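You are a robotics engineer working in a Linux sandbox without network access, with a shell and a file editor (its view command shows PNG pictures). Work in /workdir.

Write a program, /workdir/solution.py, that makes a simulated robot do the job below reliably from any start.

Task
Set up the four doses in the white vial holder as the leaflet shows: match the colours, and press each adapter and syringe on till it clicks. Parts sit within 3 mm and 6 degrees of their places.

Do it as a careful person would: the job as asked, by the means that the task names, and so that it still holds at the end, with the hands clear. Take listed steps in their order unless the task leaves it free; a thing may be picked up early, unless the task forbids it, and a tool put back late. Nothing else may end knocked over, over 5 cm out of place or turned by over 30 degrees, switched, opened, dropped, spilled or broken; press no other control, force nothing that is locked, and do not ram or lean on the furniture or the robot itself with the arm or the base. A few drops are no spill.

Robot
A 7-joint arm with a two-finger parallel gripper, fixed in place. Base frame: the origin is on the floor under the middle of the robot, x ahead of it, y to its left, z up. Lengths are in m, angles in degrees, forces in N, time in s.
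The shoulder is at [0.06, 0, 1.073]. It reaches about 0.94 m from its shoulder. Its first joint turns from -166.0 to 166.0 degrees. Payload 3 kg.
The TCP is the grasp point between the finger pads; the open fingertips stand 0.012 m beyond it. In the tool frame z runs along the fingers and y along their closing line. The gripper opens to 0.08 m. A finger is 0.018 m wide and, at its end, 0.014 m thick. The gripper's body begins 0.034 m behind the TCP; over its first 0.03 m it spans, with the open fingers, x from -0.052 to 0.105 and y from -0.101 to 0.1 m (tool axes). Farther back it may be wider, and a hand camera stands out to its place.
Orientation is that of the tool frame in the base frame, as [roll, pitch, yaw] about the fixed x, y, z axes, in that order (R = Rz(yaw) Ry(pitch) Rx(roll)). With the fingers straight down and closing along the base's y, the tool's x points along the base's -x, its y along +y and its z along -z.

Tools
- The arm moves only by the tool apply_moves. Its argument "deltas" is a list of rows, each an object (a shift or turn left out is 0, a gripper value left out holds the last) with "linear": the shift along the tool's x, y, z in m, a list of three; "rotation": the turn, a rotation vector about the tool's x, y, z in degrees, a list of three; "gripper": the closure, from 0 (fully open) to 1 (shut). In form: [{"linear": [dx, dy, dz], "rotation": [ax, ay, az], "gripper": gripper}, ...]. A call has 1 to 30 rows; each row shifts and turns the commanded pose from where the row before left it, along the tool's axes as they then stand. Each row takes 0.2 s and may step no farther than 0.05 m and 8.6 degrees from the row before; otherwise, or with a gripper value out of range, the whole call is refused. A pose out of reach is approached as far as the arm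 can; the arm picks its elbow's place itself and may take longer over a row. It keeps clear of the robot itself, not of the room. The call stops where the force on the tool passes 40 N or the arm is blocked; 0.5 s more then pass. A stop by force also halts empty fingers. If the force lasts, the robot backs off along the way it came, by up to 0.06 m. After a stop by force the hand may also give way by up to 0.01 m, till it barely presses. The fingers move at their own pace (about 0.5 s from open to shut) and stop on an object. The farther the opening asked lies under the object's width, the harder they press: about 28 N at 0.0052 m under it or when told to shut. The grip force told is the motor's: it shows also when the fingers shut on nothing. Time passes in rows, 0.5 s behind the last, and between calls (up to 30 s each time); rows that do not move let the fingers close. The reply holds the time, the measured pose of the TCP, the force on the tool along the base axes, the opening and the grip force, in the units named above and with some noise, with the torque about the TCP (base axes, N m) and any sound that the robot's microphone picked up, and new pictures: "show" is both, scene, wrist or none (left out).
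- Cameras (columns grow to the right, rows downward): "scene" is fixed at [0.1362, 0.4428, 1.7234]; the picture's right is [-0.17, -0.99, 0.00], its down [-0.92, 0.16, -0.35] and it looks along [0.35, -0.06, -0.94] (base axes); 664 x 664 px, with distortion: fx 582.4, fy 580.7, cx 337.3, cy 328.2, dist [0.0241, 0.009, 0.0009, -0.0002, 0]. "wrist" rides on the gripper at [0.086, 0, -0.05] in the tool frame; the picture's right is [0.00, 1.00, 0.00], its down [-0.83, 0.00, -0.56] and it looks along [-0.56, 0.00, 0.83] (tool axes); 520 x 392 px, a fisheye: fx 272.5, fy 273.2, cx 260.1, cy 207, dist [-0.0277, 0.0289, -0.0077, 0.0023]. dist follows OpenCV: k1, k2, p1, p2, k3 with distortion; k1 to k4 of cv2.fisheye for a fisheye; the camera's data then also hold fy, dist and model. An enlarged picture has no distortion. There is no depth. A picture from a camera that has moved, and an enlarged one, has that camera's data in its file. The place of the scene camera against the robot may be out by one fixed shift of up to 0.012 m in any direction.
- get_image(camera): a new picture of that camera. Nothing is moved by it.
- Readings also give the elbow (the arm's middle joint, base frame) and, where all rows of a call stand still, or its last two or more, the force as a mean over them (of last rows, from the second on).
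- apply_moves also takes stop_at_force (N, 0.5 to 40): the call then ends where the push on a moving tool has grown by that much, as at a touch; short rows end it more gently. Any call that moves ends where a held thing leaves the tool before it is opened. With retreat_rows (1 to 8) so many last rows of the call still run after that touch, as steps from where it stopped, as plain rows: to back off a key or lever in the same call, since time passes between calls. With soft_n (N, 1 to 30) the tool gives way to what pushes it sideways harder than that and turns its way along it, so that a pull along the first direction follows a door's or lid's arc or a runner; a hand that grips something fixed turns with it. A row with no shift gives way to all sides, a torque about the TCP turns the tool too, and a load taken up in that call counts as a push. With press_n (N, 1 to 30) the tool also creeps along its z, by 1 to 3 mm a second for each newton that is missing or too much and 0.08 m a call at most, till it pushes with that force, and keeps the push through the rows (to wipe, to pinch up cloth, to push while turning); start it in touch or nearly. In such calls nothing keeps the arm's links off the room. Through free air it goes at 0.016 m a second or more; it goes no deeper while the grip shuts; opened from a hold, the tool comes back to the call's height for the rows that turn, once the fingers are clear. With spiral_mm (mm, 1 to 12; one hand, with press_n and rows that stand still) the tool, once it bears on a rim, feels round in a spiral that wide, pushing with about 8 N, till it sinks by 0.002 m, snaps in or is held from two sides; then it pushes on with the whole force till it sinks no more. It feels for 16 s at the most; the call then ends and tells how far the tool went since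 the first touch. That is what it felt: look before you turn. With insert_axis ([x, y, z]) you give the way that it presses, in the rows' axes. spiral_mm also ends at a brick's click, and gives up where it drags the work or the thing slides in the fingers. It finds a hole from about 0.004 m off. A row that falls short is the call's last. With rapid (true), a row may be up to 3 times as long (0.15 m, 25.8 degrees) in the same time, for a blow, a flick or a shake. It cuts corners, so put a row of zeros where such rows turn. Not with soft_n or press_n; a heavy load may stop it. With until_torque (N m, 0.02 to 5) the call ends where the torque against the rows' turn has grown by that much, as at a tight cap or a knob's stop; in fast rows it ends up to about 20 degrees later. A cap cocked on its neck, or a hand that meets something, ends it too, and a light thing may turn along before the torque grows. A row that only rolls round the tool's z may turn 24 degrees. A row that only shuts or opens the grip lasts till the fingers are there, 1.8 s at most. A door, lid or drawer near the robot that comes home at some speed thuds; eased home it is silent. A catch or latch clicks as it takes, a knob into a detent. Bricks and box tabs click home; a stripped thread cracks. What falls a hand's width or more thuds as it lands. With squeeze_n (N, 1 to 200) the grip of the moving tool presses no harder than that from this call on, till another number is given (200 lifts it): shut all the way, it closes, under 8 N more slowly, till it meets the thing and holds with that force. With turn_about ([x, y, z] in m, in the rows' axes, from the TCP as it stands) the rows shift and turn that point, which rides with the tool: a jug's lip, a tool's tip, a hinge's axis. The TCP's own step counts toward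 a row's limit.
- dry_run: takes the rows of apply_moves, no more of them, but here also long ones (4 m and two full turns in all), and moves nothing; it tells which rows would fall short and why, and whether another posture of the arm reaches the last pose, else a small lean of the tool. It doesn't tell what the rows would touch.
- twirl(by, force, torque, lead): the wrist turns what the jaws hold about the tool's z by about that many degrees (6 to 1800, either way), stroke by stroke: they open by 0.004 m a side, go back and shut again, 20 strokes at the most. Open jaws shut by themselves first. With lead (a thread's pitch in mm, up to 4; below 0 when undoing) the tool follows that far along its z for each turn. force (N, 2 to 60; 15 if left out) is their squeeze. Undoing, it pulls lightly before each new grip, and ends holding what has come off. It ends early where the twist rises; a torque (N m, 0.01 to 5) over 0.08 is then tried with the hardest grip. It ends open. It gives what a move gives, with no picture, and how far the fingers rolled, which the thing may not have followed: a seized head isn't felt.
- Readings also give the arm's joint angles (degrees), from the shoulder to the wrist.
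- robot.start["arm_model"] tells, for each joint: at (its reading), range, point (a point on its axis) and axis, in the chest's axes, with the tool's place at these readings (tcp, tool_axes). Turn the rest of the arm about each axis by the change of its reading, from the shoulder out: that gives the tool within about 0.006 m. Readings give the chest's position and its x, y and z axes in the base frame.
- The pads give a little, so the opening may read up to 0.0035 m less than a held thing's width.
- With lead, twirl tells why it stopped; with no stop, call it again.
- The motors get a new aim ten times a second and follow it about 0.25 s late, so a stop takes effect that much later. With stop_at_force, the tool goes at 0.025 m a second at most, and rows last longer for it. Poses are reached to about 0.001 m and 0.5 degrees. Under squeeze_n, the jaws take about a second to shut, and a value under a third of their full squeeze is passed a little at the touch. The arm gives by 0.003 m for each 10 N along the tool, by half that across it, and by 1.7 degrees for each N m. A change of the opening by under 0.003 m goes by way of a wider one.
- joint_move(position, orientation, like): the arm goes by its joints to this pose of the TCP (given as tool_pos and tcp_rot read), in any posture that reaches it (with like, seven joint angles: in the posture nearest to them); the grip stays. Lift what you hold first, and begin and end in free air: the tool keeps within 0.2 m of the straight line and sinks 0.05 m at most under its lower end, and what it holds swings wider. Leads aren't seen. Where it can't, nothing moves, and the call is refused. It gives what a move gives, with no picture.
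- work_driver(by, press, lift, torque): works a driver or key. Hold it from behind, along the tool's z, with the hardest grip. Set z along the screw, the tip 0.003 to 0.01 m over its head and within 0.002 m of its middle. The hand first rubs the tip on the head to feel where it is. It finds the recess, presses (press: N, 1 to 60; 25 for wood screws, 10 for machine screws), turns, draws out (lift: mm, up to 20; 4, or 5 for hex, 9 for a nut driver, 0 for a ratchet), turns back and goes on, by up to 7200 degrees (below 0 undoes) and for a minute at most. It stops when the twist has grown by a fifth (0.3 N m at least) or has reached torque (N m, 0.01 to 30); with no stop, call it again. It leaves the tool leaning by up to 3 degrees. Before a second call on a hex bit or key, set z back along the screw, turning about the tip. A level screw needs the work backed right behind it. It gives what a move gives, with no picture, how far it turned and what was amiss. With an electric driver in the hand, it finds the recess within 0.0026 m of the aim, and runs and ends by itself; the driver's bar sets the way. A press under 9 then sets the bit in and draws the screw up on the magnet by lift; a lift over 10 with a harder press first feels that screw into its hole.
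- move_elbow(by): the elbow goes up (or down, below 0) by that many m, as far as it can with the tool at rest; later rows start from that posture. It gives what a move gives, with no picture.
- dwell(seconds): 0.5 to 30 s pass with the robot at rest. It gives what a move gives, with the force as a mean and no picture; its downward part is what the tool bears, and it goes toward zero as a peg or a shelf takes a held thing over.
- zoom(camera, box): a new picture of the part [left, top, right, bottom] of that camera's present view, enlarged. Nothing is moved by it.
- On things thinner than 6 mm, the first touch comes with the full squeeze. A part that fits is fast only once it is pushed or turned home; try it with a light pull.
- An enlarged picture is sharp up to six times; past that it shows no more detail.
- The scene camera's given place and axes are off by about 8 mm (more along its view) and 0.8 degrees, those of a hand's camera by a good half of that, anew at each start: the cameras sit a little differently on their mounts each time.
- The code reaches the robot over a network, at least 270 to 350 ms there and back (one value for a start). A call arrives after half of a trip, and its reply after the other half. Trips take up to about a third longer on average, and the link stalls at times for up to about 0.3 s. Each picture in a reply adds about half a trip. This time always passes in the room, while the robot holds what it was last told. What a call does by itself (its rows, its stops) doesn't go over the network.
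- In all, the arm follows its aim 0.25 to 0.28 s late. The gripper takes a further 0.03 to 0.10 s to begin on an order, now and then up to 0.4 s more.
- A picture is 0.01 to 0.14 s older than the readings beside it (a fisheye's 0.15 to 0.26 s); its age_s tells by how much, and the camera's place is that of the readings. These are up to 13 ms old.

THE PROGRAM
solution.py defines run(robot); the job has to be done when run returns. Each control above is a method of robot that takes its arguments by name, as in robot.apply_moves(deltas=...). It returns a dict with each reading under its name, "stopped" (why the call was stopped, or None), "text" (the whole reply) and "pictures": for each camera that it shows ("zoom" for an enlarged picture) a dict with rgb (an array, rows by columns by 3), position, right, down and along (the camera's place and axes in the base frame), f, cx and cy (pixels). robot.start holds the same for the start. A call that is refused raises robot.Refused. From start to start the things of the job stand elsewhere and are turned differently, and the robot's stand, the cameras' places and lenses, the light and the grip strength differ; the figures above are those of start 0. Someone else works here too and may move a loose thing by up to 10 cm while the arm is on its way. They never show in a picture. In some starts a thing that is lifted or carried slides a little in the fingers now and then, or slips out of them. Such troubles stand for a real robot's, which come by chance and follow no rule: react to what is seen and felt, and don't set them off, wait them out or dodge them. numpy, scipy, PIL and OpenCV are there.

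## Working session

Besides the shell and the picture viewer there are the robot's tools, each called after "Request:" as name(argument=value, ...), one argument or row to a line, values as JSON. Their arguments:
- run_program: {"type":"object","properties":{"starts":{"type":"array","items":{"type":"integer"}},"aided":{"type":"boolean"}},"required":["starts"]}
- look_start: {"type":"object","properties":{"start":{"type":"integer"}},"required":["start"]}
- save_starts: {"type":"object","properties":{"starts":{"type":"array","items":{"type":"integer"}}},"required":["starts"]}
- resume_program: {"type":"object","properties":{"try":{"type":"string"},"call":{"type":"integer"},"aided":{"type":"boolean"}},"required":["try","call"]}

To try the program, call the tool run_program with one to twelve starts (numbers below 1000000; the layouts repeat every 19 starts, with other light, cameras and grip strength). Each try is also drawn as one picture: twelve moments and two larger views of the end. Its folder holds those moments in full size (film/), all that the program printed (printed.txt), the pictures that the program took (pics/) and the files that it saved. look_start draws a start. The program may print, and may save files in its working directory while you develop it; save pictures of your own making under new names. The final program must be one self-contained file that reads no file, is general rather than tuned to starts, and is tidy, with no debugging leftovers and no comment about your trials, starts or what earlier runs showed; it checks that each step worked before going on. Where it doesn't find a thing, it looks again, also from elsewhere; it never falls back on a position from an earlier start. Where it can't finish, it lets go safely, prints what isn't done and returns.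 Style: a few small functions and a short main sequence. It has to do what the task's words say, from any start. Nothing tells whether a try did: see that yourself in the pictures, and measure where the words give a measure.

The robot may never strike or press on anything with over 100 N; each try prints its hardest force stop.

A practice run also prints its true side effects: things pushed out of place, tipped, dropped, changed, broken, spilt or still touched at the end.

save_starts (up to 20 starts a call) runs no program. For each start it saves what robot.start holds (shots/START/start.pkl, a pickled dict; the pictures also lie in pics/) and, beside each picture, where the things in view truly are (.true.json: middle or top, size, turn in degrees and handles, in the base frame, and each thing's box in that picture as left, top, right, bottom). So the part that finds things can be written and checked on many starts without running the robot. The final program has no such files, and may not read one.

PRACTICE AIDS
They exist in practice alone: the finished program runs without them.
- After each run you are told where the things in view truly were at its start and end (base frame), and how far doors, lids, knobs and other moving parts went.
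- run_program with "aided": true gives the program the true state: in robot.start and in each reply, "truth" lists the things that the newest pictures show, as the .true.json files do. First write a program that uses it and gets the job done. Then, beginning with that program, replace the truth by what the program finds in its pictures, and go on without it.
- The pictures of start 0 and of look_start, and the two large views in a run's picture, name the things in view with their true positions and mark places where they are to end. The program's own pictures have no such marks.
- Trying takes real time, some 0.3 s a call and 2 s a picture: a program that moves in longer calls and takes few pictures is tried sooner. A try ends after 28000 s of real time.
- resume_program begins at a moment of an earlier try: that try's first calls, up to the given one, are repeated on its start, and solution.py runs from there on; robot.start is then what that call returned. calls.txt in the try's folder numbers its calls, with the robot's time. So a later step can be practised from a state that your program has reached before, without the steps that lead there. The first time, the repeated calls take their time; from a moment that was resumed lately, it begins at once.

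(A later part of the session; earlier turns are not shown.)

View /workdir/tmp/m.png

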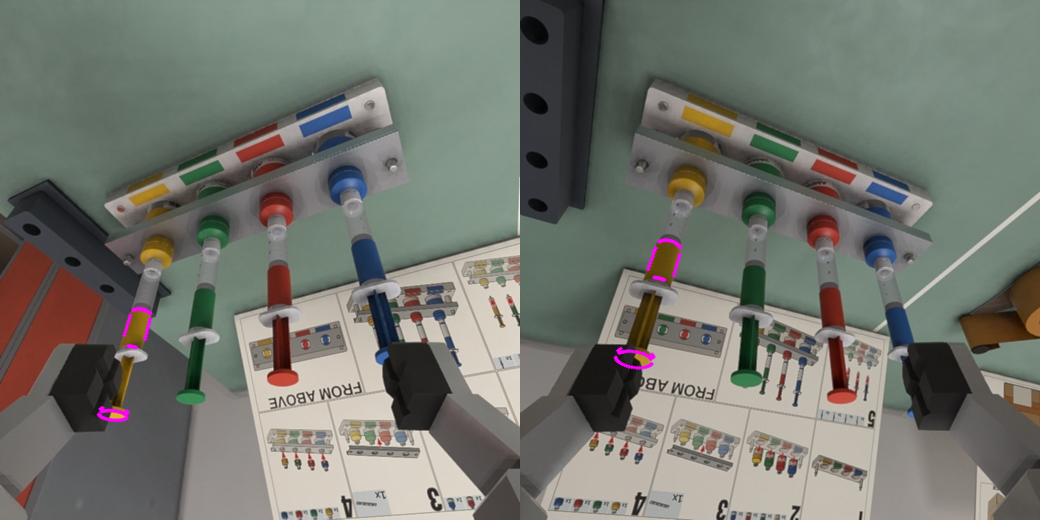

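```bash
cd /workdir; ls; wc -l src/*; cat build.sh; cat src/a_core.py
```

```text
__pycache__
base.py
build.sh
dev.py
e1.py
e2.py
e3.py
e4.py
geo.py
mont.py
notes.txt
pics
rep.py
runs
shots
solution.py
src
start0
sub.py
t1.py
t10.py
t11.py
t12.py
t13.py
t14.py
t15.py
t16.py
t17.py
t18.py
t19.py
t2.py
t20.py
t21.py
t22.py
t23.py
t24.py
t25.py
t26.py
t27.py
t28.py
t29.py
t3.py
t30.py
t31.py
t32.py
t33.py
t34.py
t35.py
t36.py
t37.py
t38.py
t39.py
t4.py
t40.py
t5.py
t6.py
t7.py
t8.py
t9.py
tmp
  289 src/a_core.py
  142 src/b_sight.py
  126 src/c_parts.py
   66 src/d_room.py
   88 src/e_bench.py
  243 src/f_work.py
   20 src/y_drop.py
   25 src/y_exp.py
   41 src/z_dev.py
 1040 total
#!/bin/bash
cd /workdir; cat src/[a-s]_*.py $@ > solution.py; python3 -m pyflakes solution.py 2>/dev/null; python3 -m py_compile solution.py
"""Sets up the four doses: vials into their wells, neck plate, adapters, syringes.

Lengths are in m and angles in degrees unless a name says otherwise. A pose is a 4 x 4 matrix.
"""
from collections import namedtuple
from functools import cache, cached_property

import cv2
import numpy as np
from scipy.ndimage import gaussian_filter1d
from scipy.optimize import least_squares
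from scipy.spatial.transform import Rotation

UP = np.array([0.0, 0.0, 1.0])
SHOULDER = np.array([0.06, 0.0, 1.073])
TABLE = 0.74
HOLDER_TOP = 0.022
WELLS = (np.arange(4) - 1.5) * 0.062
POSTS = (-0.131, 0.131)
LABEL = -0.0319
PLATE_TOP = 0.013
FLAT = [0.01, 0.01, 1e-9, 1e-9, 1e-9, 0.05]
STANDING = [0.005, 0.005, 0.0005, 0.015, 0.015, 1e-9]
IN_HAND = [0.002, 0.001, 0.003, 0.005, 0.05, 0.005]

# rests: heights over the table at which the part may stand, the usual one first; seat: its height in its place;
# depth: how far it goes in; grip: height of the TCP over its foot; opening, width: of the fingers round it and on it;
# press: in N; turn: steps of yaw that leave it alike; profile: radii and the heights up to which they hold.
Kind = namedtuple("Kind", "rests seat depth grip opening width press turn profile")
KINDS = {
    "vial": Kind((0, 0.006, 0.022), 0.006, 0.016, 0.069, 0.036, 0.0195, 12, 10, [(0.021, 0.053), (0.01, 0.069)]),
    "plate": Kind((0, 0.0525, 0.0645), 0.0525, 0.016, 0.0145, 0.066, 0.0507, 10, 180, None),
    "adapter": Kind((0, 0.022, 0.0655, 0.074), 0.067, 0.008, 0.035, 0.03, 0.014, 24, 10, [(0.0145, 0.018), (0.0075, 0.034)]),
    "syringe": Kind((0.006, 0.097), 0.092, 0.009, 0.109, 0.028, 0.0102, 12, 180, [(0.014, 0.092), (0.009, 0.13)]),
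}
Part = namedtuple("Part", "kind colour")
PLATE = Part("plate", None)
PARTS = [Part(kind, colour) for kind in KINDS for colour in ([None] if kind == "plate" else range(4))]
OVERVIEW = [(0, -0.1, 0.3, -90, 15), (0.18, -0.1, 0.32, -90, 20), (0.2, 0.06, 0.32, -90, 20), (0.12, 0.05, 0.32, -30, 25),
            (0, 0.06, 0.32, -90, 0), (-0.18, 0.06, 0.3, -130, 15), (-0.16, -0.1, 0.3, -90, 20)]
CLOSE_UPS = [(-0.03, 0, 0.17, -165, 0), (-0.04, -0.03, 0.17, -130, 20), (0, 0.03, 0.2, -90, -15),
             (0.02, -0.03, 0.17, -60, 20), (0.04, 0, 0.19, -10, 0)]
WIDE, NEAR = [110, 40, 410, 340], [160, 192, 360, 392]


class Trouble(Exception):
    """A step did not work."""


# ---------------------------------------------------------------- poses

def pose(xyz=(0, 0, 0), yaw=0.0, pitch=0.0, roll=0.0):
    T = np.eye(4)
    T[:3, :3] = Rotation.from_euler("xyz", [roll, pitch, yaw], degrees=True).as_matrix()
    T[:3, 3] = xyz
    return T


def nudge(step):
    """The pose for a shift and a rotation vector in radians."""
    T = pose(step[:3])
    T[:3, :3] = Rotation.from_rotvec(step[3:]).as_matrix()
    return T


def hand(xyz, yaw, lean=0.0):
    """Fingers down, the camera's side towards yaw; lean turns the fingers towards that side."""
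    return pose(xyz, yaw, -lean, 180)


def put(T, points):
    return np.asarray(points, float) @ T[:3, :3].T + T[:3, 3]


def shifted(T, by):
    return pose(by) @ T


def yaw_of(T):
    return np.degrees(np.arctan2(T[1, 0], T[0, 0]))


def tilt_of(T):
    """The angle between the pose's z and the vertical, up or down."""
    return np.degrees(np.arccos(min(abs(T[2, 2]), 1)))


def unit(v):
    return v / (np.linalg.norm(v, axis=-1, keepdims=True) + 1e-12)


inv = np.linalg.inv
MOUNT = pose((0.086, 0, -0.05), pitch=-34.08) @ pose(yaw=90)


# ---------------------------------------------------------------- pictures

class Lens:
    """What has been learnt about a camera: its mounting error and how it shows the colours."""

    def __init__(self):
        self.error, self.white, self.colours, self.table = np.zeros(6), None, None, None


class View:
    """A picture with its camera, and maps of what shows in it."""

    def __init__(self, picture, lens, opening=None):
        self.data, self.lens, self.opening = picture, lens, opening
        axes = np.array([picture["right"], picture["down"], picture["along"]]).T
        self.given = pose(picture["position"])
        self.given[:3, :3] = Rotation.from_matrix(axes).as_matrix()

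    @property
    def camera(self):
        return self.given @ nudge(self.lens.error)

    @property
    def tool(self):
        return self.given @ inv(MOUNT)

    @cached_property
    def rgb(self):
        rgb = self.data["rgb"].astype(np.float32)
        return rgb / (np.percentile(rgb.min(2), 97) if self.lens.white is None else self.lens.white)

    @cached_property
    def pale(self):
        return np.minimum(self.rgb.min(2), 1.1)

    @cached_property
    def vivid(self):
        return np.ptp(self.rgb, axis=2) / (self.rgb.max(2) + 0.05)

    @cached_property
    def hue(self):
        return chroma(cv2.GaussianBlur(self.rgb, (0, 0), 0.7))

    @cached_property
    def covered(self):
        """How much each pixel differs from the bare table (0 to 1)."""
        return np.minimum(np.linalg.norm(self.hue - self.lens.table, axis=2) / np.linalg.norm(self.lens.table), 1)

    @cached_property
    def sharp(self):
        """How much each pixel lies on an edge (0 to 1)."""
        smooth = cv2.GaussianBlur(self.rgb, (0, 0), 0.8)
        slope = np.linalg.norm(np.hypot(cv2.Sobel(smooth, -1, 1, 0), cv2.Sobel(smooth, -1, 0, 1)), axis=2)
        return slope / (slope + 0.25)

    @cached_property
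    def tints(self):
        """For each of the four colours, how much each pixel is like it (0 to 1)."""
        hue, colours = self.hue, self.lens.colours
        strength, match = hue @ colours.T / (colours ** 2).sum(1), unit(hue) @ unit(colours).T
        return np.clip(strength / 0.3 - 1.1, 0, 1) * np.clip((match - 0.88) / 0.07, 0, 1)

    def project(self, points):
        d = self.data
        x, y, z = np.moveaxis(put(inv(self.camera), points), -1, 0)
        centre = np.array([d["cx"], d["cy"]])
        if d.get("model") == "fisheye":
            r = np.hypot(x, y) + 1e-12
            angle = np.minimum(np.arctan2(r, z), 1.5)
            gain, centre = angle * np.polyval([*d["dist"][::-1], 1], angle ** 2) / r, centre - 0.5
        else:
            gain = 1 / np.maximum(z, 1e-3)
            if "dist" in d:
                gain = gain * np.polyval([d["dist"][1], d["dist"][0], 1], (x * x + y * y) * gain ** 2)
        return np.stack([x * gain * d["f"], y * gain * d.get("fy", d["f"])], -1) + centre

    def sample(self, image, points):
        """The image's values where these points show; NaN outside the picture."""
        return pixels(image, self.project(points))

    def hidden(self, points):
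        """Which points lie behind the fingers."""
        if self.opening is None:
            return np.zeros(points.shape[:-1], bool)
        x, y, z = np.moveaxis(put(inv(self.tool), points) - MOUNT[:3, 3], -1, 0)
        part = -0.077 / np.minimum(x, -1e-6)
        return (part < 1) & (part * z < 0.064) & (part * np.abs(y) > 0.38 * self.opening)


def pixels(image, at):
    """The image's values at these places; NaN outside it."""
    values = cv2.remap(image, at.reshape(-1, *at.shape[-2:]).astype(np.float32), None, cv2.INTER_LINEAR,
                       borderValue=[np.nan] * 4)
    return values.reshape(at.shape[:-1] + image.shape[2:])


def chroma(rgb):
    level = np.log(rgb + 0.04)
    return level - level.mean(-1, keepdims=True)


# ---------------------------------------------------------------- the arm

class Arm:
    """Keeps track of the commanded pose, the newest readings and what was heard."""

    def __init__(self, robot):
        self.robot, self.lens = robot, Lens()
        self.state, self.sounds = robot.start, []
        self.aim = self.pose

    @property
    def pose(self):
        roll, pitch, yaw = self.state["tcp_rot"]
        return pose(self.state["tool_pos"], yaw, pitch, roll)

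    @property
    def width(self):
        return self.state["grip_width"]

    def call(self, control, **arguments):
        reply = getattr(self.robot, control)(**arguments)
        if "tool_pos" in reply:
            self.state = reply
        if "heard" in reply:
            self.sounds.append(str(reply["heard"]))
        return reply

    def move(self, *goals, step=0.04, width=None, rest=1, **options):
        """Goes through the poses; returns True if it got there without a stop."""
        path = [self.aim] + [T for a, b in zip((self.aim,) + goals, goals) for T in line(a, b, step)]
        rows = [{"linear": row[:3, 3].tolist(),
                 "rotation": Rotation.from_matrix(row[:3, :3]).as_rotvec(degrees=True).tolist()}
                for row in (inv(a) @ b for a, b in zip(path, path[1:]))] + [{} for _ in range(rest)]
        if width is not None:
            rows[0]["gripper"] = 1 - width / 0.08
        for first in range(0, len(rows), 30):
            reply = self.call("apply_moves", deltas=rows[first:first + 30], **options)
            if reply["stopped"] or "out of reach" in reply["text"]:
                self.aim = self.pose
                return False
        self.aim = path[-1]
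        return True

    def ease(self, goal, stages=3):
        """Comes to the goal in stages, each from the measured pose, to make up for friction; False at a touch."""
        for left in range(stages, 0, -1):
            self.aim = self.pose
            stage = shifted(goal, (self.aim - goal)[2, 3] * (1 - 1 / left) * UP)
            if not self.move(stage, step=0.004, rest=0, stop_at_force=5):
                return False
        self.aim = self.pose
        return True

    def feel(self, goal, force, step=0.003):
        """Goes down to the goal, or till the push has grown by force; returns True if it met something."""
        met = not self.move(goal, step=step, stop_at_force=force)
        if met:
            self.aim = shifted(goal, (self.pose - goal)[2, 3] * UP)
        return met

    def rise(self, height, step=0.02, rest=0):
        return self.move(shifted(self.aim, height * UP), step=step, rest=rest)

    def look(self, box=None):
        if box is None:
            return View(self.call("get_image", camera="wrist")["pictures"]["wrist"], self.lens, self.width)
        return View(self.call("zoom", camera="wrist", box=box)["pictures"]["zoom"], self.lens, self.width)


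def easiest_yaw(T):
    """The yaw at which the last joint is in the middle of its range, for a tool at this place."""
    x, y, _ = T[:3, 3] - SHOULDER
    return np.degrees(np.arctan2(y, x)) + 225


def wrist_yaw(T):
    """The tool's yaw, counted so that it runs without a jump over the last joint's range."""
    middle = easiest_yaw(T)
    return (yaw_of(T) - middle + 180) % 360 - 180 + middle


def line(start, goal, step):
    """Poses along a straight line up to the goal, turning the way round that the last joint allows."""
    turn = wrist_yaw(goal) - wrist_yaw(start)
    rest = Rotation.from_matrix((inv(pose(yaw=turn) @ start) @ goal)[:3, :3]).as_rotvec()
    shift = goal[:3, 3] - start[:3, 3]
    count = int(max(1, np.ceil(np.linalg.norm(shift) / step),
                    np.ceil((abs(turn) + np.degrees(np.linalg.norm(rest))) / 8.4)))
    poses = []
    for part in np.arange(1, count + 1) / count:
        poses.append(pose(yaw=turn * part) @ start @ nudge([0, 0, 0, *rest * part]))
        poses[-1][:3, 3] = start[:3, 3] + shift * part
    return poses
```

```bash
cd /workdir; cat src/b_sight.py src/c_parts.py
```

```text
# ---------------------------------------------------------------- matching shapes

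def grid(frame, half, pitch):
    """A square of points in the frame's x-y plane."""
    line = np.arange(-round(half / pitch), round(half / pitch) + 1) * pitch
    x, y = np.meshgrid(line, line)
    return put(frame, np.stack([x, y, 0 * x], -1))


def mean_over(image, mask):
    return cv2.filter2D(image.astype(np.float32), -1, (mask / mask.sum()).astype(np.float32))


def best_pose(layers, frame, reach, pitch, yaws, size=0.17):
    """Slides and turns a flat shape round the frame; returns the best score and its pose.

    Each layer is a function that gives a map's values at points and one that gives the shape's weights.
    """
    points = grid(frame, reach + size, pitch)
    near = np.abs(put(inv(frame), points)).max(-1) <= reach
    images = [values(points).astype(np.float32) for values, _ in layers]
    best = (-np.inf, frame)
    for yaw in yaws:
        u, v, _ = np.moveaxis(grid(pose(yaw=-yaw), size, pitch), -1, 0)
        score = sum(cv2.filter2D(np.nan_to_num(image), -1, weights(u, v).astype(np.float32))
                    for image, (_, weights) in zip(images, layers))
        at = np.unravel_index(np.where(near, score, -np.inf).argmax(), score.shape)
        if score[at] > best[0]:
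            best = (score[at], pose(points[at], yaw_of(frame) + yaw))
    return best


def contrast(plus, *minus):
    return plus / plus.sum() - sum(mask / mask.sum() for mask in minus) / len(minus)


def circle(centre, radius, count=32):
    """Points and directions of an outline; the brighter side lies outside, or inside if radius < 0."""
    angle = np.arange(count) * 2 * np.pi / count
    out = np.stack([np.cos(angle), np.sin(angle), 0 * angle], 1)
    return np.hstack([centre + radius * out, np.cross(out, UP)])


def rectangle(centre, length, breadth, counts=(8, 3)):
    sides = []
    for out in np.array([[0, 1, 0], [0, -1, 0], [1, 0, 0], [-1, 0, 0]]):
        along = np.cross(out, UP)
        for part in np.linspace(-0.8, 0.8, counts[abs(out[0])]):
            sides.append([*(centre + (out + part * along) * [length / 2, breadth / 2, 0]), *along])
    return np.array(sides)


def edges(view, image, T, outline, reach):
    """Seeks the outline, set at pose T, up to reach to either side; returns a measure of misfit.

    The measure takes a new pose and gives each edge point's distance from it, in m at the thing.
    """
    points = put(T, outline[:, :3])
    at = view.project(points)
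    along = unit(view.project(put(T, outline[:, :3] + 1e-4 * outline[:, 3:])) - at)
    across = np.stack([along[:, 1], -along[:, 0]], 1)
    scale = view.data["f"] / np.linalg.norm(points - view.camera[:3, 3], axis=1).mean()
    steps = np.arange(-round(2 * reach * scale) - 5, round(2 * reach * scale) + 6) / 2
    line = at[:, None] + steps[:, None] * across[:, None]
    profile = np.mean([pixels(image, line + side * along[:, None]) for side in (-1, 0, 1)], 0)
    slope = gaussian_filter1d(profile, 1.6, axis=1, order=1, mode="nearest")
    if image.ndim == 3:
        slope = np.linalg.norm(slope, axis=2)
    peak = np.nan_to_num(slope)[:, 4:-4].argmax(1) + 4
    a, b, c = (slope[np.arange(len(peak)), peak + k] for k in (-1, 0, 1))
    seen = (b > 0.008) & (b >= a) & (b >= c)
    offset = steps[peak] + 0.25 * (a - c) / np.minimum(a - 2 * b + c, -1e-9)
    found = at + offset[:, None] * across
    return lambda T: ((view.project(put(T, outline[:, :3])) - found) * across).sum(1)[seen] / scale


def solve(misfit, spread, start=0.0):
    """The best step, each of whose values is expected to lie within its spread; stray edges count for little."""
    def costs(x):
        error = misfit(x * spread) / 2e-4
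        return np.append(np.sign(error) * np.sqrt(0.5 * np.log1p(error ** 2)), x)
    return least_squares(costs, start / np.array(spread), method="lm").x * spread


# ---------------------------------------------------------------- the holder

def holder_shape(u, v):
    """Masks of the holder's coloured parts, of its white top and of the table round it."""
    du = np.where(np.abs(u) < 0.124, np.abs(u % 0.062 - 0.031), 1)
    marks = [(np.hypot(du, v) < 0.015 + m) | ((du < 0.02 + m / 2) & (np.abs(v - LABEL) < 0.005 + m / 2))
             for m in (0, 0.008)]
    within = [(np.abs(u) < 0.145 + m) & (np.abs(v) < 0.042 + m) for m in (-0.002, 0.006, 0.018)]
    return marks[0], within[0] & ~marks[1], within[2] & ~within[1]


def spot_holder(view, frame, reach, pitch, yaws):
    def weights(order):
        return lambda u, v: contrast(*(holder_shape(u, v)[k] for k in order))
    layers = [(lambda points: view.sample(view.pale, points + HOLDER_TOP * UP), weights((1, 0, 2))),
              (lambda points: view.sample(view.vivid, points + HOLDER_TOP * UP), weights((0, 1, 2)))]
    return best_pose(layers, frame, reach, pitch, yaws)


HOLDER_OUTLINE = np.vstack([circle([u, 0, HOLDER_TOP], 0.0215) for u in WELLS]
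                           + [rectangle([u, LABEL, HOLDER_TOP], 0.0437, 0.0127) for u in WELLS])


def calibrate(views, holder):
    """Fits the holder's pose and the hand camera's mounting error to the pictures."""
    lens = views[0].lens
    starts = [spot_holder(view, holder, 0.03, 0.002, range(-4, 5)) for view in views]
    pairs = [(view, T) for view, (score, T) in zip(views, starts) if score > 0.5]
    if len(pairs) < 4:
        raise Trouble("the holder was not seen well enough")
    for reach in (0.003, 0.0015, 0.001):
        misfits = [edges(view, view.pale, T, HOLDER_OUTLINE, reach) for view, T in pairs]

        def misfit(x):
            lens.error = x[6:]
            return np.concatenate([measure(holder @ nudge(x[:6])) for measure in misfits])
        step = solve(misfit, FLAT + [0.004] * 3 + [0.007] * 3)
        rest = np.median(np.abs(misfit(step)))
        holder = holder @ nudge(step[:6])
        pairs = [(view, holder) for view, _ in pairs]
    if rest > 0.0004:
        raise Trouble("the pictures of the holder do not agree")
    return holder, rest


def learn_colours(views, holder):
    """Takes white from the holder's top, the four colours from its labels and the table's from beside it."""
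    def colour(spots):
        points = put(holder, [(u, v, HOLDER_TOP) for u, v in spots])
        return np.nanmedian([view.sample(np.float32(view.data["rgb"]), points) for view in views], (0, 1))
    lens = views[0].lens
    lens.white = colour([(u, v) for u in (-0.062, 0, 0.062) for v in (-0.015, 0, 0.015, 0.03)])
    lens.colours = chroma(np.array([colour([(u + du, LABEL) for du in (-0.012, 0, 0.012)]) for u in WELLS])
                          / lens.white)
    around = [(u, v) for u in np.arange(-0.2, 0.15, 0.01) for v in np.arange(-0.2, -0.05, 0.01)]
    lens.table = chroma(colour(around) / lens.white)


# ---------------------------------------------------------------- the loose parts

def evidence(view, kind, points, pitch):
    """How much the picture looks as if a part stood at each point: by its top, and by each colour."""
    @cache
    def shows(height, out=0.0, angle=0):
        side = put(pose(yaw=angle), unit((view.camera[:3, 3] - points) * [1, 1, 0]))
        spots = points + height * UP + out * side
        return np.where(view.hidden(spots)[..., None], -9, view.project(spots))

    def ring(image, height, inner, outer):
        radius = np.linalg.norm(grid(pose(), outer + pitch, pitch), axis=-1)
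        mask = np.clip(np.minimum(outer - radius, radius - (inner or -1)) / pitch + 0.5, 0, 1)
        values = pixels(image, shows(height))
        return mean_over(np.nan_to_num(values), mask) + 0 * values

    def front(image, height, out):
        return np.mean([pixels(image, shows(height, out, angle)) for angle in (-45, 0, 45)], 0)

    pale, tints = view.pale, view.tints
    if kind == "vial":
        top = np.minimum((ring(pale, 0.0685, 0.0055, 0.009) - ring(pale, 0.0685, 0, 0.003)) / 0.12,
                         (0.25 - ring(view.vivid, 0.0685, 0, 0.009)) / 0.1)
        hues = (front(tints, 0.0375, 0.021) - np.maximum(front(tints, 0.015, 0.021), front(tints, 0.0685, 0.006))) / 0.5
    elif kind == "adapter":
        dark = np.maximum(ring(pale, 0.034, 0, 0.003), ring(pale, 0.034, 0.009, 0.012))
        top = (ring(pale, 0.034, 0.0048, 0.007) - dark) / 0.15
        hues = (front(tints, 0.018, 0.012) - ring(tints, 0.018, 0.02, 0.024)) / 0.6
    else:
        top = (ring(pale, 0.0915, 0.007, 0.011) - ring(pale, 0.0915, 0.017, 0.021)) / 0.12
        hues = (ring(tints, 0.13, 0, 0.008) - ring(tints, 0.13, 0.011, 0.015)) / 0.7
    return np.clip([top, *np.moveaxis(hues, -1, 0)], -0.3, 1)


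def spot_parts(views, kind, frame, reach, pitch=0.002):
    """For each colour, the best score and pose of a part that stands on the frame's plane."""
    if kind == "plate":
        score, plate = spot_plate(views, frame, reach, pitch, range(-90, 90, 2))
        return {None: (score / 0.55, plate)}
    points = grid(frame, reach + 0.03, pitch)
    signs = np.array([evidence(view, kind, points, pitch) for view in views])
    signs = np.maximum(np.nansum(signs, 0), 0) / (np.isfinite(signs).sum(0) + 0.7)
    near = np.abs(put(inv(frame), points)).max(-1) <= reach
    scores = np.sqrt(signs[0] * signs[1:]) * near
    return [(score.max(), pose(points[np.unravel_index(score.argmax(), score.shape)])) for score in scores]


def merged(views, image_of, height):
    """A function that gives the mean, over the pictures, of a map at points raised by height."""
    def values(points):
        points = points + height * UP
        seen = np.array([np.where(view.hidden(points), np.nan, view.sample(image_of(view), points)) for view in views])
        return np.nansum(seen, 0) / np.maximum(np.isfinite(seen).sum(0), 1)
    return values


def spot_plate(views, frame, reach, pitch, yaws):
    def weights(u, v):
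        hole = np.min([np.hypot(u - well, v) for well in WELLS], 0) - 0.0125
        rim = np.maximum(np.abs(u) - 0.141, np.abs(v) - 0.0255)
        plain = (hole > 0.004) & (rim < -0.004)
        return (contrast(np.abs(hole) < 0.8 * pitch, plain) + contrast(np.abs(rim) < 0.8 * pitch, plain)) / 2
    return best_pose([(merged(views, lambda view: view.sharp, PLATE_TOP), weights)], frame, reach, pitch, yaws)


def spot_leaflet(views, holder):
    """The middle of the leaflet's foot, with y pointing the way that it leans."""
    def weights(u, v):
        board = (np.abs(u) < 0.21) & (v > 0) & (v < 0.02)
        return contrast(board, (np.abs(u) < 0.225) & (np.abs(v) < 0.02) & ~board)
    layers = [(merged(views, lambda view: view.covered * view.pale, 0), weights)]
    return best_pose(layers, holder @ pose((0, 0.25, 0)), 0.15, 0.003, range(-30, 31), 0.23)


def arc(eye, radius, height, angles):
    """Points of a rim, their angles counted from the eye's side; brighter within and above if radius > 0."""
    out = np.array([put(pose(yaw=angle), unit(eye * [1, 1, 0])) for angle in angles])
    return np.hstack([abs(radius) * out + height * UP, np.sign(radius) * np.cross(UP, out)])


def sides(eye, radius, low, high):
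    """The two edges of a cylinder as the eye sees them; brighter within."""
    limit = np.degrees(np.arccos(min(radius / np.hypot(*eye[:2]), 0.9)))
    points = np.vstack([arc(eye, radius, height, (-limit, limit))[:, :3] for height in np.linspace(low, high, 8)])
    return np.hstack([points, np.sign(np.cross(eye, points) * UP)])


def outlines(view, part, T):
    """Pairs of a map and an outline by which the part can be measured."""
    if part == PLATE:
        rims = [circle([u, 0, PLATE_TOP], 0.0125) for u in WELLS]
        return [(view.rgb, np.vstack(rims + [rectangle([0, 0, PLATE_TOP], 0.282, 0.051, (24, 4))]))]
    colour, eye = view.lens.colours[part.colour], put(inv(T), view.camera[:3, 3])
    strength, front = view.hue @ colour / (colour @ colour), np.linspace(-60, 60, 21)
    if part.kind == "vial":
        band = [arc(eye, 0.0211, 0.0275, front), arc(eye, -0.0211, 0.04675, 0.75 * front), sides(eye, 0.0212, 0.03, 0.045)]
        return [(strength, np.vstack(band)), (view.pale, circle([0, 0, 0.0691], 0.00435))]
    if part.kind == "adapter":
        skirt = [arc(eye, 0.0143, 0.0005, front), sides(eye, 0.01435, 0.001, 0.007), sides(eye, 0.0143, 0.015, 0.018)]
        port = arc(eye, 0.0073, 0.0339, np.append(front[::2], 180 + front[::2]))
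        return [(strength, np.vstack(skirt + [arc(eye, -0.0075, 0.021, front)])), (view.rgb, port)]
    band = [arc(eye, 0.0079, 0.0511, front), sides(eye, 0.008, 0.054, 0.072), arc(eye, -0.014, 0.0868, front[::2] / 5)]
    cap = [arc(eye, 0.009, 0.1297, np.append(front, 180 + 1.4 * front)), arc(eye, 0.009, 0.1273, (-80, -70, -60, 60, 70, 80))]
    return [(strength, np.vstack(band)), (view.rgb, np.vstack(cap))]


def fit_part(views, part, T, spread, about=None, reaches=(0.004, 0.002, 0.001)):
    """Sets the part's pose by its outline; returns the share of the outline in view that fits, and the pose.

    The spread tells how far it may be shifted and turned in the frame about, which is its own if none is given.
    """
    about, step = T if about is None else about, np.zeros(6)

    def moved(x):
        return about @ nudge(x) @ inv(about) @ T

    def misfit(x):
        return np.concatenate([measure(moved(x)) for measure in misfits])
    for reach in reaches:
        shapes = [(view, *pair) for view in views for pair in outlines(view, part, moved(step))]
        misfits = [edges(view, image, moved(step), outline, reach) for view, image, outline in shapes]
        step = solve(misfit, spread, step)
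    in_view = sum(np.isfinite(view.sample(view.pale, put(moved(step), outline[:, :3]))).sum() for view, _, outline in shapes)
    return (np.abs(misfit(step)) < 0.0005).sum() / max(in_view, 40), moved(step)
```

```bash
cd /workdir; cat src/d_room.py src/e_bench.py
```

```text
# ---------------------------------------------------------------- room for the hand

def column(radius, top):
    """Points on an upright cylinder that stands at the origin."""
    rim = np.vstack([circle(np.zeros(3), radius, 12)[:, :3], np.zeros(3)])
    return np.vstack([rim + rise * UP for rise in np.linspace(0, top, int(top / 0.008) + 2)])


def slab(length, breadth, top):
    """Points on the top of a box that stands at the origin."""
    u, v = np.meshgrid(*(np.linspace(-size / 2, size / 2, int(size / 0.008) + 2) for size in (length, breadth)))
    return np.stack([u.ravel(), v.ravel(), top + 0 * u.ravel()], 1)


@cache
def shape(kind):
    """Points on a part, in its own frame."""
    if kind == "plate":
        return np.vstack([slab(0.282, 0.051, top) for top in (0, PLATE_TOP)])
    return np.vstack([column(radius, top) for radius, top in KINDS[kind].profile])


def bounds(points):
    """The box round the points, by its middle and half size."""
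    low, high = points.min(0, keepdims=True), points.max(0, keepdims=True)
    return (low + high) / 2, (high - low) / 2


def hand_boxes(opening):
    """The hand in the tool frame: fingers, body, camera and wrist, each box by its middle and half size."""
    finger = np.array([[(-0.010, 0, -0.006), (0.010, 0.015, 0.012)],
                       [(-0.011, 0, -0.016), (0.011, 0.022, -0.006)],
                       [(-0.011, 0, -0.036), (0.011, 0.027, -0.016)]]) + (0, opening / 2, 0)
    body = np.array([[(-0.024, -0.103, -0.05), (0.024, 0.103, -0.034)],
                     [(-0.033, -0.103, -0.11), (0.033, 0.103, -0.048)],
                     [(0.0, -0.025, -0.11), (0.106, 0.025, -0.05)],
                     [(-0.055, -0.06, -0.3), (0.11, 0.06, -0.06)]])
    corners = np.vstack([finger, finger * (1, -1, 1), body])
    return corners.mean(1), np.ptp(corners, axis=1) / 2


def gap(T, boxes, points):
    """The least distance from the boxes, set at pose T, to the points; below 0 where they overlap."""
    out = np.abs(put(inv(T), points)[:, None] - boxes[0]) - boxes[1]
    return (np.linalg.norm(np.maximum(out, 0), axis=2) + np.minimum(out.max(2), 0)).min()


def stretch(T):
    """By how much the pose is too far from the shoulder (above 0) or too near it (below 0)."""
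    flange = put(T, (0, 0, -0.21)) - SHOULDER
    x, y, z = flange @ T[:3, :3]
    return max(np.hypot(np.hypot(x, y) - 0.088, z) - 0.708, 0) + min(np.hypot(*flange[:2]) - 0.315, 0)


def in_reach(T):
    """Whether the arm gets to this pose, and a little above it, with its last joint well within its range."""
    return abs(wrist_yaw(T) - easiest_yaw(T)) < 145 and not stretch(T) and not stretch(shifted(T, 0.07 * UP))


def reachable(T):
    """The pose, drawn in or pushed out as far as the arm needs."""
    for _ in range(4):
        T = shifted(T, -stretch(T) * unit((T[:3, 3] - SHOULDER) * [1, 1, 0]))
    return T


# ---------------------------------------------------------------- the bench

class Bench:
    """What is known of the things on the table, and the looks that tell it."""

    def __init__(self, arm):
        self.arm = arm
        self.holder = self.leaflet = self.stand = None
        self.places, self.done = {}, set()
        self.load = self.held = None

    @property
    def holding(self):
        return self.load is not None and self.arm.width > KINDS[self.load.kind].width / 2

    def seat(self, part):
        return self.holder @ pose((0 if part == PLATE else WELLS[part.colour], 0, KINDS[part.kind].seat))

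    def obstacles(self, without=None):
        """Points on all that the hand has to keep clear of."""
        post = np.vstack([column(0.0065, 0.063), column(0.004, 0.077)])
        points = [put(self.holder, np.vstack([slab(0.29, 0.084, HOLDER_TOP)] + [post + (u, 0, 0) for u in POSTS]))]
        points += [put(T, shape(part.kind)) for part, T in self.places.items() if part != without]
        if self.stand is not None:
            points.append(put(self.stand, slab(0.06, 0.22, 0.04)))
        if self.leaflet is not None:
            points.append(put(self.leaflet @ pose((0, -0.005, 0), roll=70), slab(0.42, 0.28, 0) + (0, 0.14, 0)))
        return np.vstack(points)

    def travel(self, goal, width=None):
        """Rises, crosses no higher than is needed to clear all things, and comes down to the goal."""
        arm, points = self.arm, self.obstacles(self.load)
        bodies = [(np.eye(4), hand_boxes(max(arm.width, width or 0)))]
        if self.load:
            bodies.append((self.held, bounds(shape(self.load.kind))))
        for height in np.arange(max(arm.aim[2, 3], goal[2, 3]), TABLE + 0.4, 0.01):
            ends = [reachable(shifted(T, (height - T[2, 3]) * UP)) for T in (arm.aim, goal)]
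            near = points[points[:, 2] > height - 0.16]
            if not len(near) or all(gap(T @ at, boxes, near) > 0.012 for T in line(*ends, 0.02) for at, boxes in bodies):
                break
        arrived = arm.move(*ends, goal, step=0.02 if self.load else 0.04, width=width, rest=2)
        if self.load and not self.holding:
            raise Trouble("it slipped out")
        if not arrived:
            raise Trouble("the arm was stopped on its way")

    def look_from(self, spots):
        views = []
        for u, v, height, yaw, lean in spots:
            self.travel(reachable(self.holder @ hand((u, v, height), yaw, lean)), width=0.08)
            views.append(self.arm.look())
        return views

    def find_holder(self):
        """Finds the holder roughly in the first pictures, then exactly with the hand's camera."""
        pictures = self.arm.robot.start["pictures"].values()
        score, self.holder = max((spot_holder(View(picture, Lens()), pose((0.4, 0.3, TABLE)), 0.4, 0.005, range(0, 360, 3))
                                  for picture in pictures), key=lambda best: best[0])
        if score < 0.7:
            raise Trouble("the holder was not found")
        far = self.look_from(OVERVIEW)
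        near = self.look_from(CLOSE_UPS)
        self.holder, rest = calibrate(near, self.holder)
        learn_colours(near, self.holder)
        debug("holder", self.holder[:3, 3], yaw_of(self.holder), rest, self.arm.lens.error)
        self.take_stock([View(view.data, view.lens, view.opening) for view in far + near])

    def take_stock(self, views):
        """Notes where the leaflet is, and all parts that are not yet in their places."""
        score, leaflet = spot_leaflet(views, self.holder)
        if score > 0.35:
            self.leaflet = leaflet
        self.places = {part: self.places[part] for part in self.done}
        for kind in KINDS:
            wanted = [part for part in PARTS if part.kind == kind and part not in self.done]
            found = [spot_parts(views, kind, shifted(self.holder, rest * UP), 0.16 if k else 0.34)
                     for k, rest in enumerate(KINDS[kind].rests) if wanted]
            for part in wanted:
                score, place = max((finds[part.colour] for finds in found), key=lambda find: find[0])
                debug("  stock", *part, [round(float(finds[part.colour][0]), 2) for finds in found])
                if score > 0.5:
                    self.places[part] = place
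        row = [T[:3, 3] for part, T in self.places.items() if part.kind == "syringe" and part not in self.done]
        if len(row) == 4:
            along = np.linalg.svd(row - np.mean(row, 0))[2][0]
            self.stand = pose((*np.mean(row, 0)[:2], TABLE), np.degrees(np.arctan2(along[0], -along[1])))
```

```bash
cd /workdir; cat src/f_work.py src/z_dev.py
```

```text
# ---------------------------------------------------------------- taking and setting parts

def best_hand(bench, part, grips, opening):
    """Of the hand poses in reach, the roomiest and its room; where several have room, one that needs little turning."""
    boxes, points, easy = hand_boxes(opening), bench.obstacles(part), wrist_yaw(bench.arm.aim)
    points = points[np.linalg.norm((points - grips[0][:3, 3])[:, :2], axis=1) < 0.3]

    def merit(T):
        room = gap(T, boxes, points)
        return 5 * min(room, 0.005) + 0.2 * min(room, 0.02) - 4e-4 * tilt_of(T) - 2.5e-5 * abs(wrist_yaw(T) - easy)
    best = max(filter(in_reach, grips), key=merit, default=None)
    return (None, -1) if best is None else (best, gap(best, boxes, points))


def take(bench, part, grip, opening):
    """Comes down to the grip, shuts the fingers, checks what they hold and lifts it."""
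    arm = bench.arm
    arm.move(shifted(grip, 0.035 * UP), width=opening, rest=2)
    if not arm.ease(shifted(grip, 0.011 * UP)) or arm.feel(grip, 4):
        raise Trouble("the hand met something on its way down")
    arm.move(width=0)
    held = inv(arm.pose) @ bench.places[part]
    squared_by_pads = nudge([0, 0, 0, *np.cross(held[:3, 2], held[:3, 2] * [1, 0, 1])])
    bench.load, bench.held = part, squared_by_pads @ held
    if measure(bench) < 0.45:
        let_go(bench, opening)
        raise Trouble("it does not sit right in the fingers")
    lift = 0.05 if part.kind == "syringe" else 0.01
    arm.rise(lift, 0.01, rest=3)
    debug("  weight", arm.state["mean force"])
    if arm.state["grasp_force"] < 5 or not bench.holding:
        let_go(bench, opening)
        raise Trouble("it slipped out")
    if arm.state["mean force"][2] < -4:
        arm.feel(shifted(arm.aim, -lift * UP), 8)
        let_go(bench, opening)
        raise Trouble("something came up with it")


def pick(bench, part):
    """Takes a round part that stands upright."""
    arm, spec, base = bench.arm, KINDS[part.kind], bench.places[part][:3, 3]
    facing = yaw_of(bench.stand if part.kind == "syringe" else bench.holder)
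    grips = [hand(base + (spec.grip + abs(lean) * 7e-5) * UP, facing + yaw, lean) @ pose(roll=roll)
             for yaw in range(0, 360, spec.turn) for lean in (0, -10, 10, 20, 30, 40)
             for roll in ((0, -8, 8) if part.kind == "adapter" else (0,))]
    grip, room = best_hand(bench, part, grips, spec.opening)
    if grip is None:
        raise Trouble("it is out of reach")
    debug("pick", *part, round(yaw_of(inv(bench.holder) @ grip)), round(np.degrees(np.arcsin(grip[2, 0]))), round(np.degrees(np.arcsin(grip[2, 1]))), room)
    bench.travel(shifted(grip, 0.05 * UP), width=0.06)
    share, stands = fit_part([arm.look(WIDE)], part, pose(base, yaw_of(grip)), STANDING)
    debug("  hover", share, stands[:3, 3] - base, round(tilt_of(stands), 1))
    if share < 0.5:
        raise Trouble("it is no longer where it was seen")
    bench.places[part] = stands
    take(bench, part, shifted(grip, put(stands, spec.grip * UP) - base - spec.grip * UP), spec.opening)


def measure(bench):
    """Notes where the part now sits in the fingers; returns how well its outline fits there."""
    part, view = bench.load, bench.arm.look(WIDE if bench.load == PLATE else NEAR)
    if not bench.holding:
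        raise Trouble("it is not in the fingers")
    share, seen = fit_part([view], part, view.tool @ bench.held, IN_HAND, view.tool)
    if share < 0.6:
        slides = [pose((x, 0, z), pitch=tilt) for tilt in (0, -10, 10) for x in (0, -0.005, 0.005) for z in (0, 0.006)]
        fits = [fit_part([view], part, view.tool @ slide @ bench.held, IN_HAND, view.tool) for slide in slides]
        debug("  again", share, max(fit[0] for fit in fits))
        share, seen = max([(share + 0.05, seen)] + fits, key=lambda fit: fit[0])
    change = inv(bench.held) @ inv(view.tool) @ seen
    debug("  held", bench.arm.width, round(share, 2), change[:3, 3], "tilt %.1f" % np.degrees(change[0, 2]))
    if share > 0.4:
        bench.held = inv(view.tool) @ seen
    return share


def carry(bench, target, depth, opening):
    """Brings the part over the target, turned as suits the hand; returns the target so turned."""
    goals = [target @ pose(yaw=yaw) @ inv(bench.held) for yaw in range(0, 360, KINDS[bench.load.kind].turn)]
    goal, room = best_hand(bench, bench.load, goals, opening)
    if goal is None:
        raise Trouble("its place is out of reach")
    debug("  carry", round(yaw_of(inv(bench.holder) @ goal)), room)
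    bench.travel(shifted(goal, (depth + 0.018) * UP))
    return goal @ bench.held


def lower(bench, target, depth, force, aside=0.0):
    """Lines the part up over the target and presses it down; returns how high above the target it ended."""
    arm = bench.arm
    measure(bench)
    goal = target @ inv(bench.held) @ pose((aside, 0, 0))
    arm.sounds.clear()
    if arm.ease(shifted(goal, (depth + 0.003) * UP)):
        debug("  over", (arm.pose - goal)[:2, 3])
        arm.feel(shifted(goal, -0.016 * UP), force)
    measure(bench)
    left = inv(target) @ arm.pose @ bench.held
    debug("  pressed", left[:3, 3], round(tilt_of(left), 1), arm.sounds)
    return left[2, 3]


def let_go(bench, opening):
    bench.load = None
    bench.arm.move(width=opening)
    bench.arm.rise(0.04)


def set_down(bench, spot, opening):
    """Stands the part gently on the spot."""
    depth = 0.036 if bench.load.kind == "syringe" else 0
    bench.places[bench.load] = spot = carry(bench, spot, depth, opening)
    lower(bench, spot, depth, 4)
    let_go(bench, opening)


def put_in(bench):
    """Presses the part into its seat, feeling to either side if it does not go in."""
    arm, part, spec = bench.arm, bench.load, KINDS[bench.load.kind]
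    seat = carry(bench, bench.seat(part), spec.depth, spec.opening)
    for aside in (0, 0, 0.0015, -0.0015, 0.003, -0.003):
        height = lower(bench, seat, spec.depth, spec.press, aside)
        clicked = any("snap" in sound for sound in arm.sounds)
        if (clicked or height < 0.001) if part.kind in ("adapter", "syringe") else height < 0.002:
            bench.places[part] = seat
            bench.done.add(part)
            return let_go(bench, spec.opening)
        arm.rise(spec.depth + 0.018 - height, 0.005)
    raise Trouble("it would not go in")


# ---------------------------------------------------------------- the neck plate

def view_plate(bench):
    """Looks at the plate from close by and returns its exact pose."""
    plate = bench.places[PLATE]
    side = -90 if abs(yaw_of(inv(bench.holder) @ plate)) < 90 else 90
    bench.travel(reachable(plate @ pose(yaw=side) @ hand((0.015, 0, 0.2), 0)), width=0.08)
    view = bench.arm.look(WIDE)
    _, plate = spot_plate([view], plate, 0.015, 0.001, range(-4, 5))
    share, plate = fit_part([view], PLATE, plate, FLAT)
    debug("plate", share, plate[:3, 3], yaw_of(plate), (plate - bench.places[PLATE])[:3, 3])
    if share < 0.5:
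        raise Trouble("it is no longer where it was seen")
    bench.places[PLATE] = plate
    return plate


def grip_across(bench, plate):
    """The best grip across the middle of a plate at this pose, and its room."""
    spec = KINDS["plate"]
    height = spec.grip if plate[2, 3] < TABLE + 0.05 else 0.011
    grips = [plate @ hand((u, 0, height), yaw) for yaw in (0, 180) for u in (0, -0.008, 0.008)]
    return best_hand(bench, PLATE, grips, spec.opening)


def parking(bench, plate):
    """A free spot near by at which the plate can be taken across its middle; failing that, on top of the vials."""
    points, box = bench.obstacles(PLATE), bounds(shape("plate"))
    spots = [bench.holder @ pose((u, side * v, 0))
             for u in (-0.186, -0.062, 0, 0.062) for v in np.arange(0.08, 0.16, 0.005) for side in (1, -1)]
    rooms = np.array([min(gap(spot, box, points), grip_across(bench, spot)[1], 0.012) for spot in spots])
    best = np.argmax(rooms - 0.03 * np.linalg.norm(np.array(spots)[:, :3, 3] - plate[:3, 3], axis=1))
    debug("  parking", put(inv(bench.holder), spots[best][:3, 3]), rooms[best])
    return spots[best] if rooms[best] > 0.005 else bench.holder @ pose((-0.031, 0, 0.0645))


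def park_plate(bench, plate):
    """Lifts the plate by two of its holes and lays it where its sides are free."""
    for pairs in ((0,), (0, -0.062, 0.062)):
        grips = [plate @ hand((u, 0, 0.0055), yaw, lean) @ pose((0, 0, -0.012))
                 for u in pairs for yaw in (90, 270) for lean in (0, 5, 10, -5, -10)]
        grip, room = best_hand(bench, PLATE, grips, 0.048)
        if room > 0.003:
            break
    if room < 0:
        raise Trouble("there is no room to take it")
    debug("  along", room, round(yaw_of(inv(bench.holder) @ grip)), round(tilt_of(grip)), put(inv(plate), grip[:3, 3]))
    bench.travel(shifted(grip, 0.035 * UP), width=0.048)
    take(bench, PLATE, grip, 0.048)
    set_down(bench, parking(bench, plate), 0.048)


def pick_plate(bench):
    """Takes the plate across its middle, after moving it if the hand has no room for that."""
    for attempt in range(3):
        plate = view_plate(bench)
        grip, room = grip_across(bench, plate)
        debug("  across", room)
        if room > 0.003:
            bench.travel(shifted(grip, 0.035 * UP), width=KINDS["plate"].opening)
            return take(bench, PLATE, grip, KINDS["plate"].opening)
        park_plate(bench, plate)
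    raise Trouble("there is no room to take it")


# ---------------------------------------------------------------- the job

def free_hand(bench):
    """Stands what the hand holds back where it came from, or else right where it is, and lifts the hand."""
    arm = bench.arm
    if bench.holding:
        opening = max(arm.width + 0.005, KINDS[bench.load.kind].opening if bench.load != PLATE else 0)
        try:
            set_down(bench, bench.places[bench.load], opening)
        except Trouble:
            if bench.holding:
                arm.feel(shifted(arm.aim, (TABLE - arm.aim[2, 3]) * UP), 4, 0.005)
                let_go(bench, opening)
    bench.load = None
    arm.rise(0.04)


def set_part(bench, part):
    for attempt in range(5):
        try:
            if attempt:
                bench.take_stock(bench.look_from(OVERVIEW))
            if part not in bench.places:
                raise Trouble("it was not found")
            pick_plate(bench) if part == PLATE else pick(bench, part)
            return put_in(bench)
        except Trouble as trouble:
            print(*part, trouble)
            debug("TROUBLE", *part, trouble)
            free_hand(bench)
    raise Trouble("gave up")


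def run(robot):
    bench = Bench(Arm(robot))
    try:
        bench.find_holder()
        for part in PARTS:
            set_part(bench, part)
    except Trouble as trouble:
        print("Not done:", trouble)
    for spot in [(-0.06, -0.1, 0.27, -115, -10), (0.06, -0.1, 0.27, -65, -10)]:
        bench.look_from([spot])
        bench.arm.look([110, 70, 410, 370])


import pickle, time
np.set_printoptions(suppress=True, precision=1, linewidth=200)
LOG = []
NOTES = open("notes.txt", "w")


def debug(*things):
    def show(t):
        if isinstance(t, np.ndarray):
            return str((t * 1000).round(1))
        return "%.4f" % t if isinstance(t, (float, np.floating)) else str(t)
    print("[%d]" % len(LOG), *map(show, things), file=NOTES, flush=True)


plain_call, plain_move, plain_run = Arm.call, Arm.move, run


def logged_call(self, control, **arguments):
    reply = plain_call(self, control, **arguments)
    LOG.append(dict(control=control, arguments=arguments, aim=self.aim, reply=dict(reply)))
    if reply.get("stopped") and ("stop_at_force" not in arguments or "leaves" in str(reply["stopped"])):
        debug("STOP", reply["stopped"])
    if "heard" in reply and reply["heard"] != "snap":
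        debug("HEARD", reply["heard"])
    return reply


def logged_move(self, *goals, **options):
    done = plain_move(self, *goals, **options)
    LOG[-1]["after"] = self.aim
    return done


def run(robot):
    Arm.call, Arm.move = logged_call, logged_move
    try:
        plain_run(robot)
    finally:
        pickle.dump(LOG, open("log.pkl", "wb"))
```

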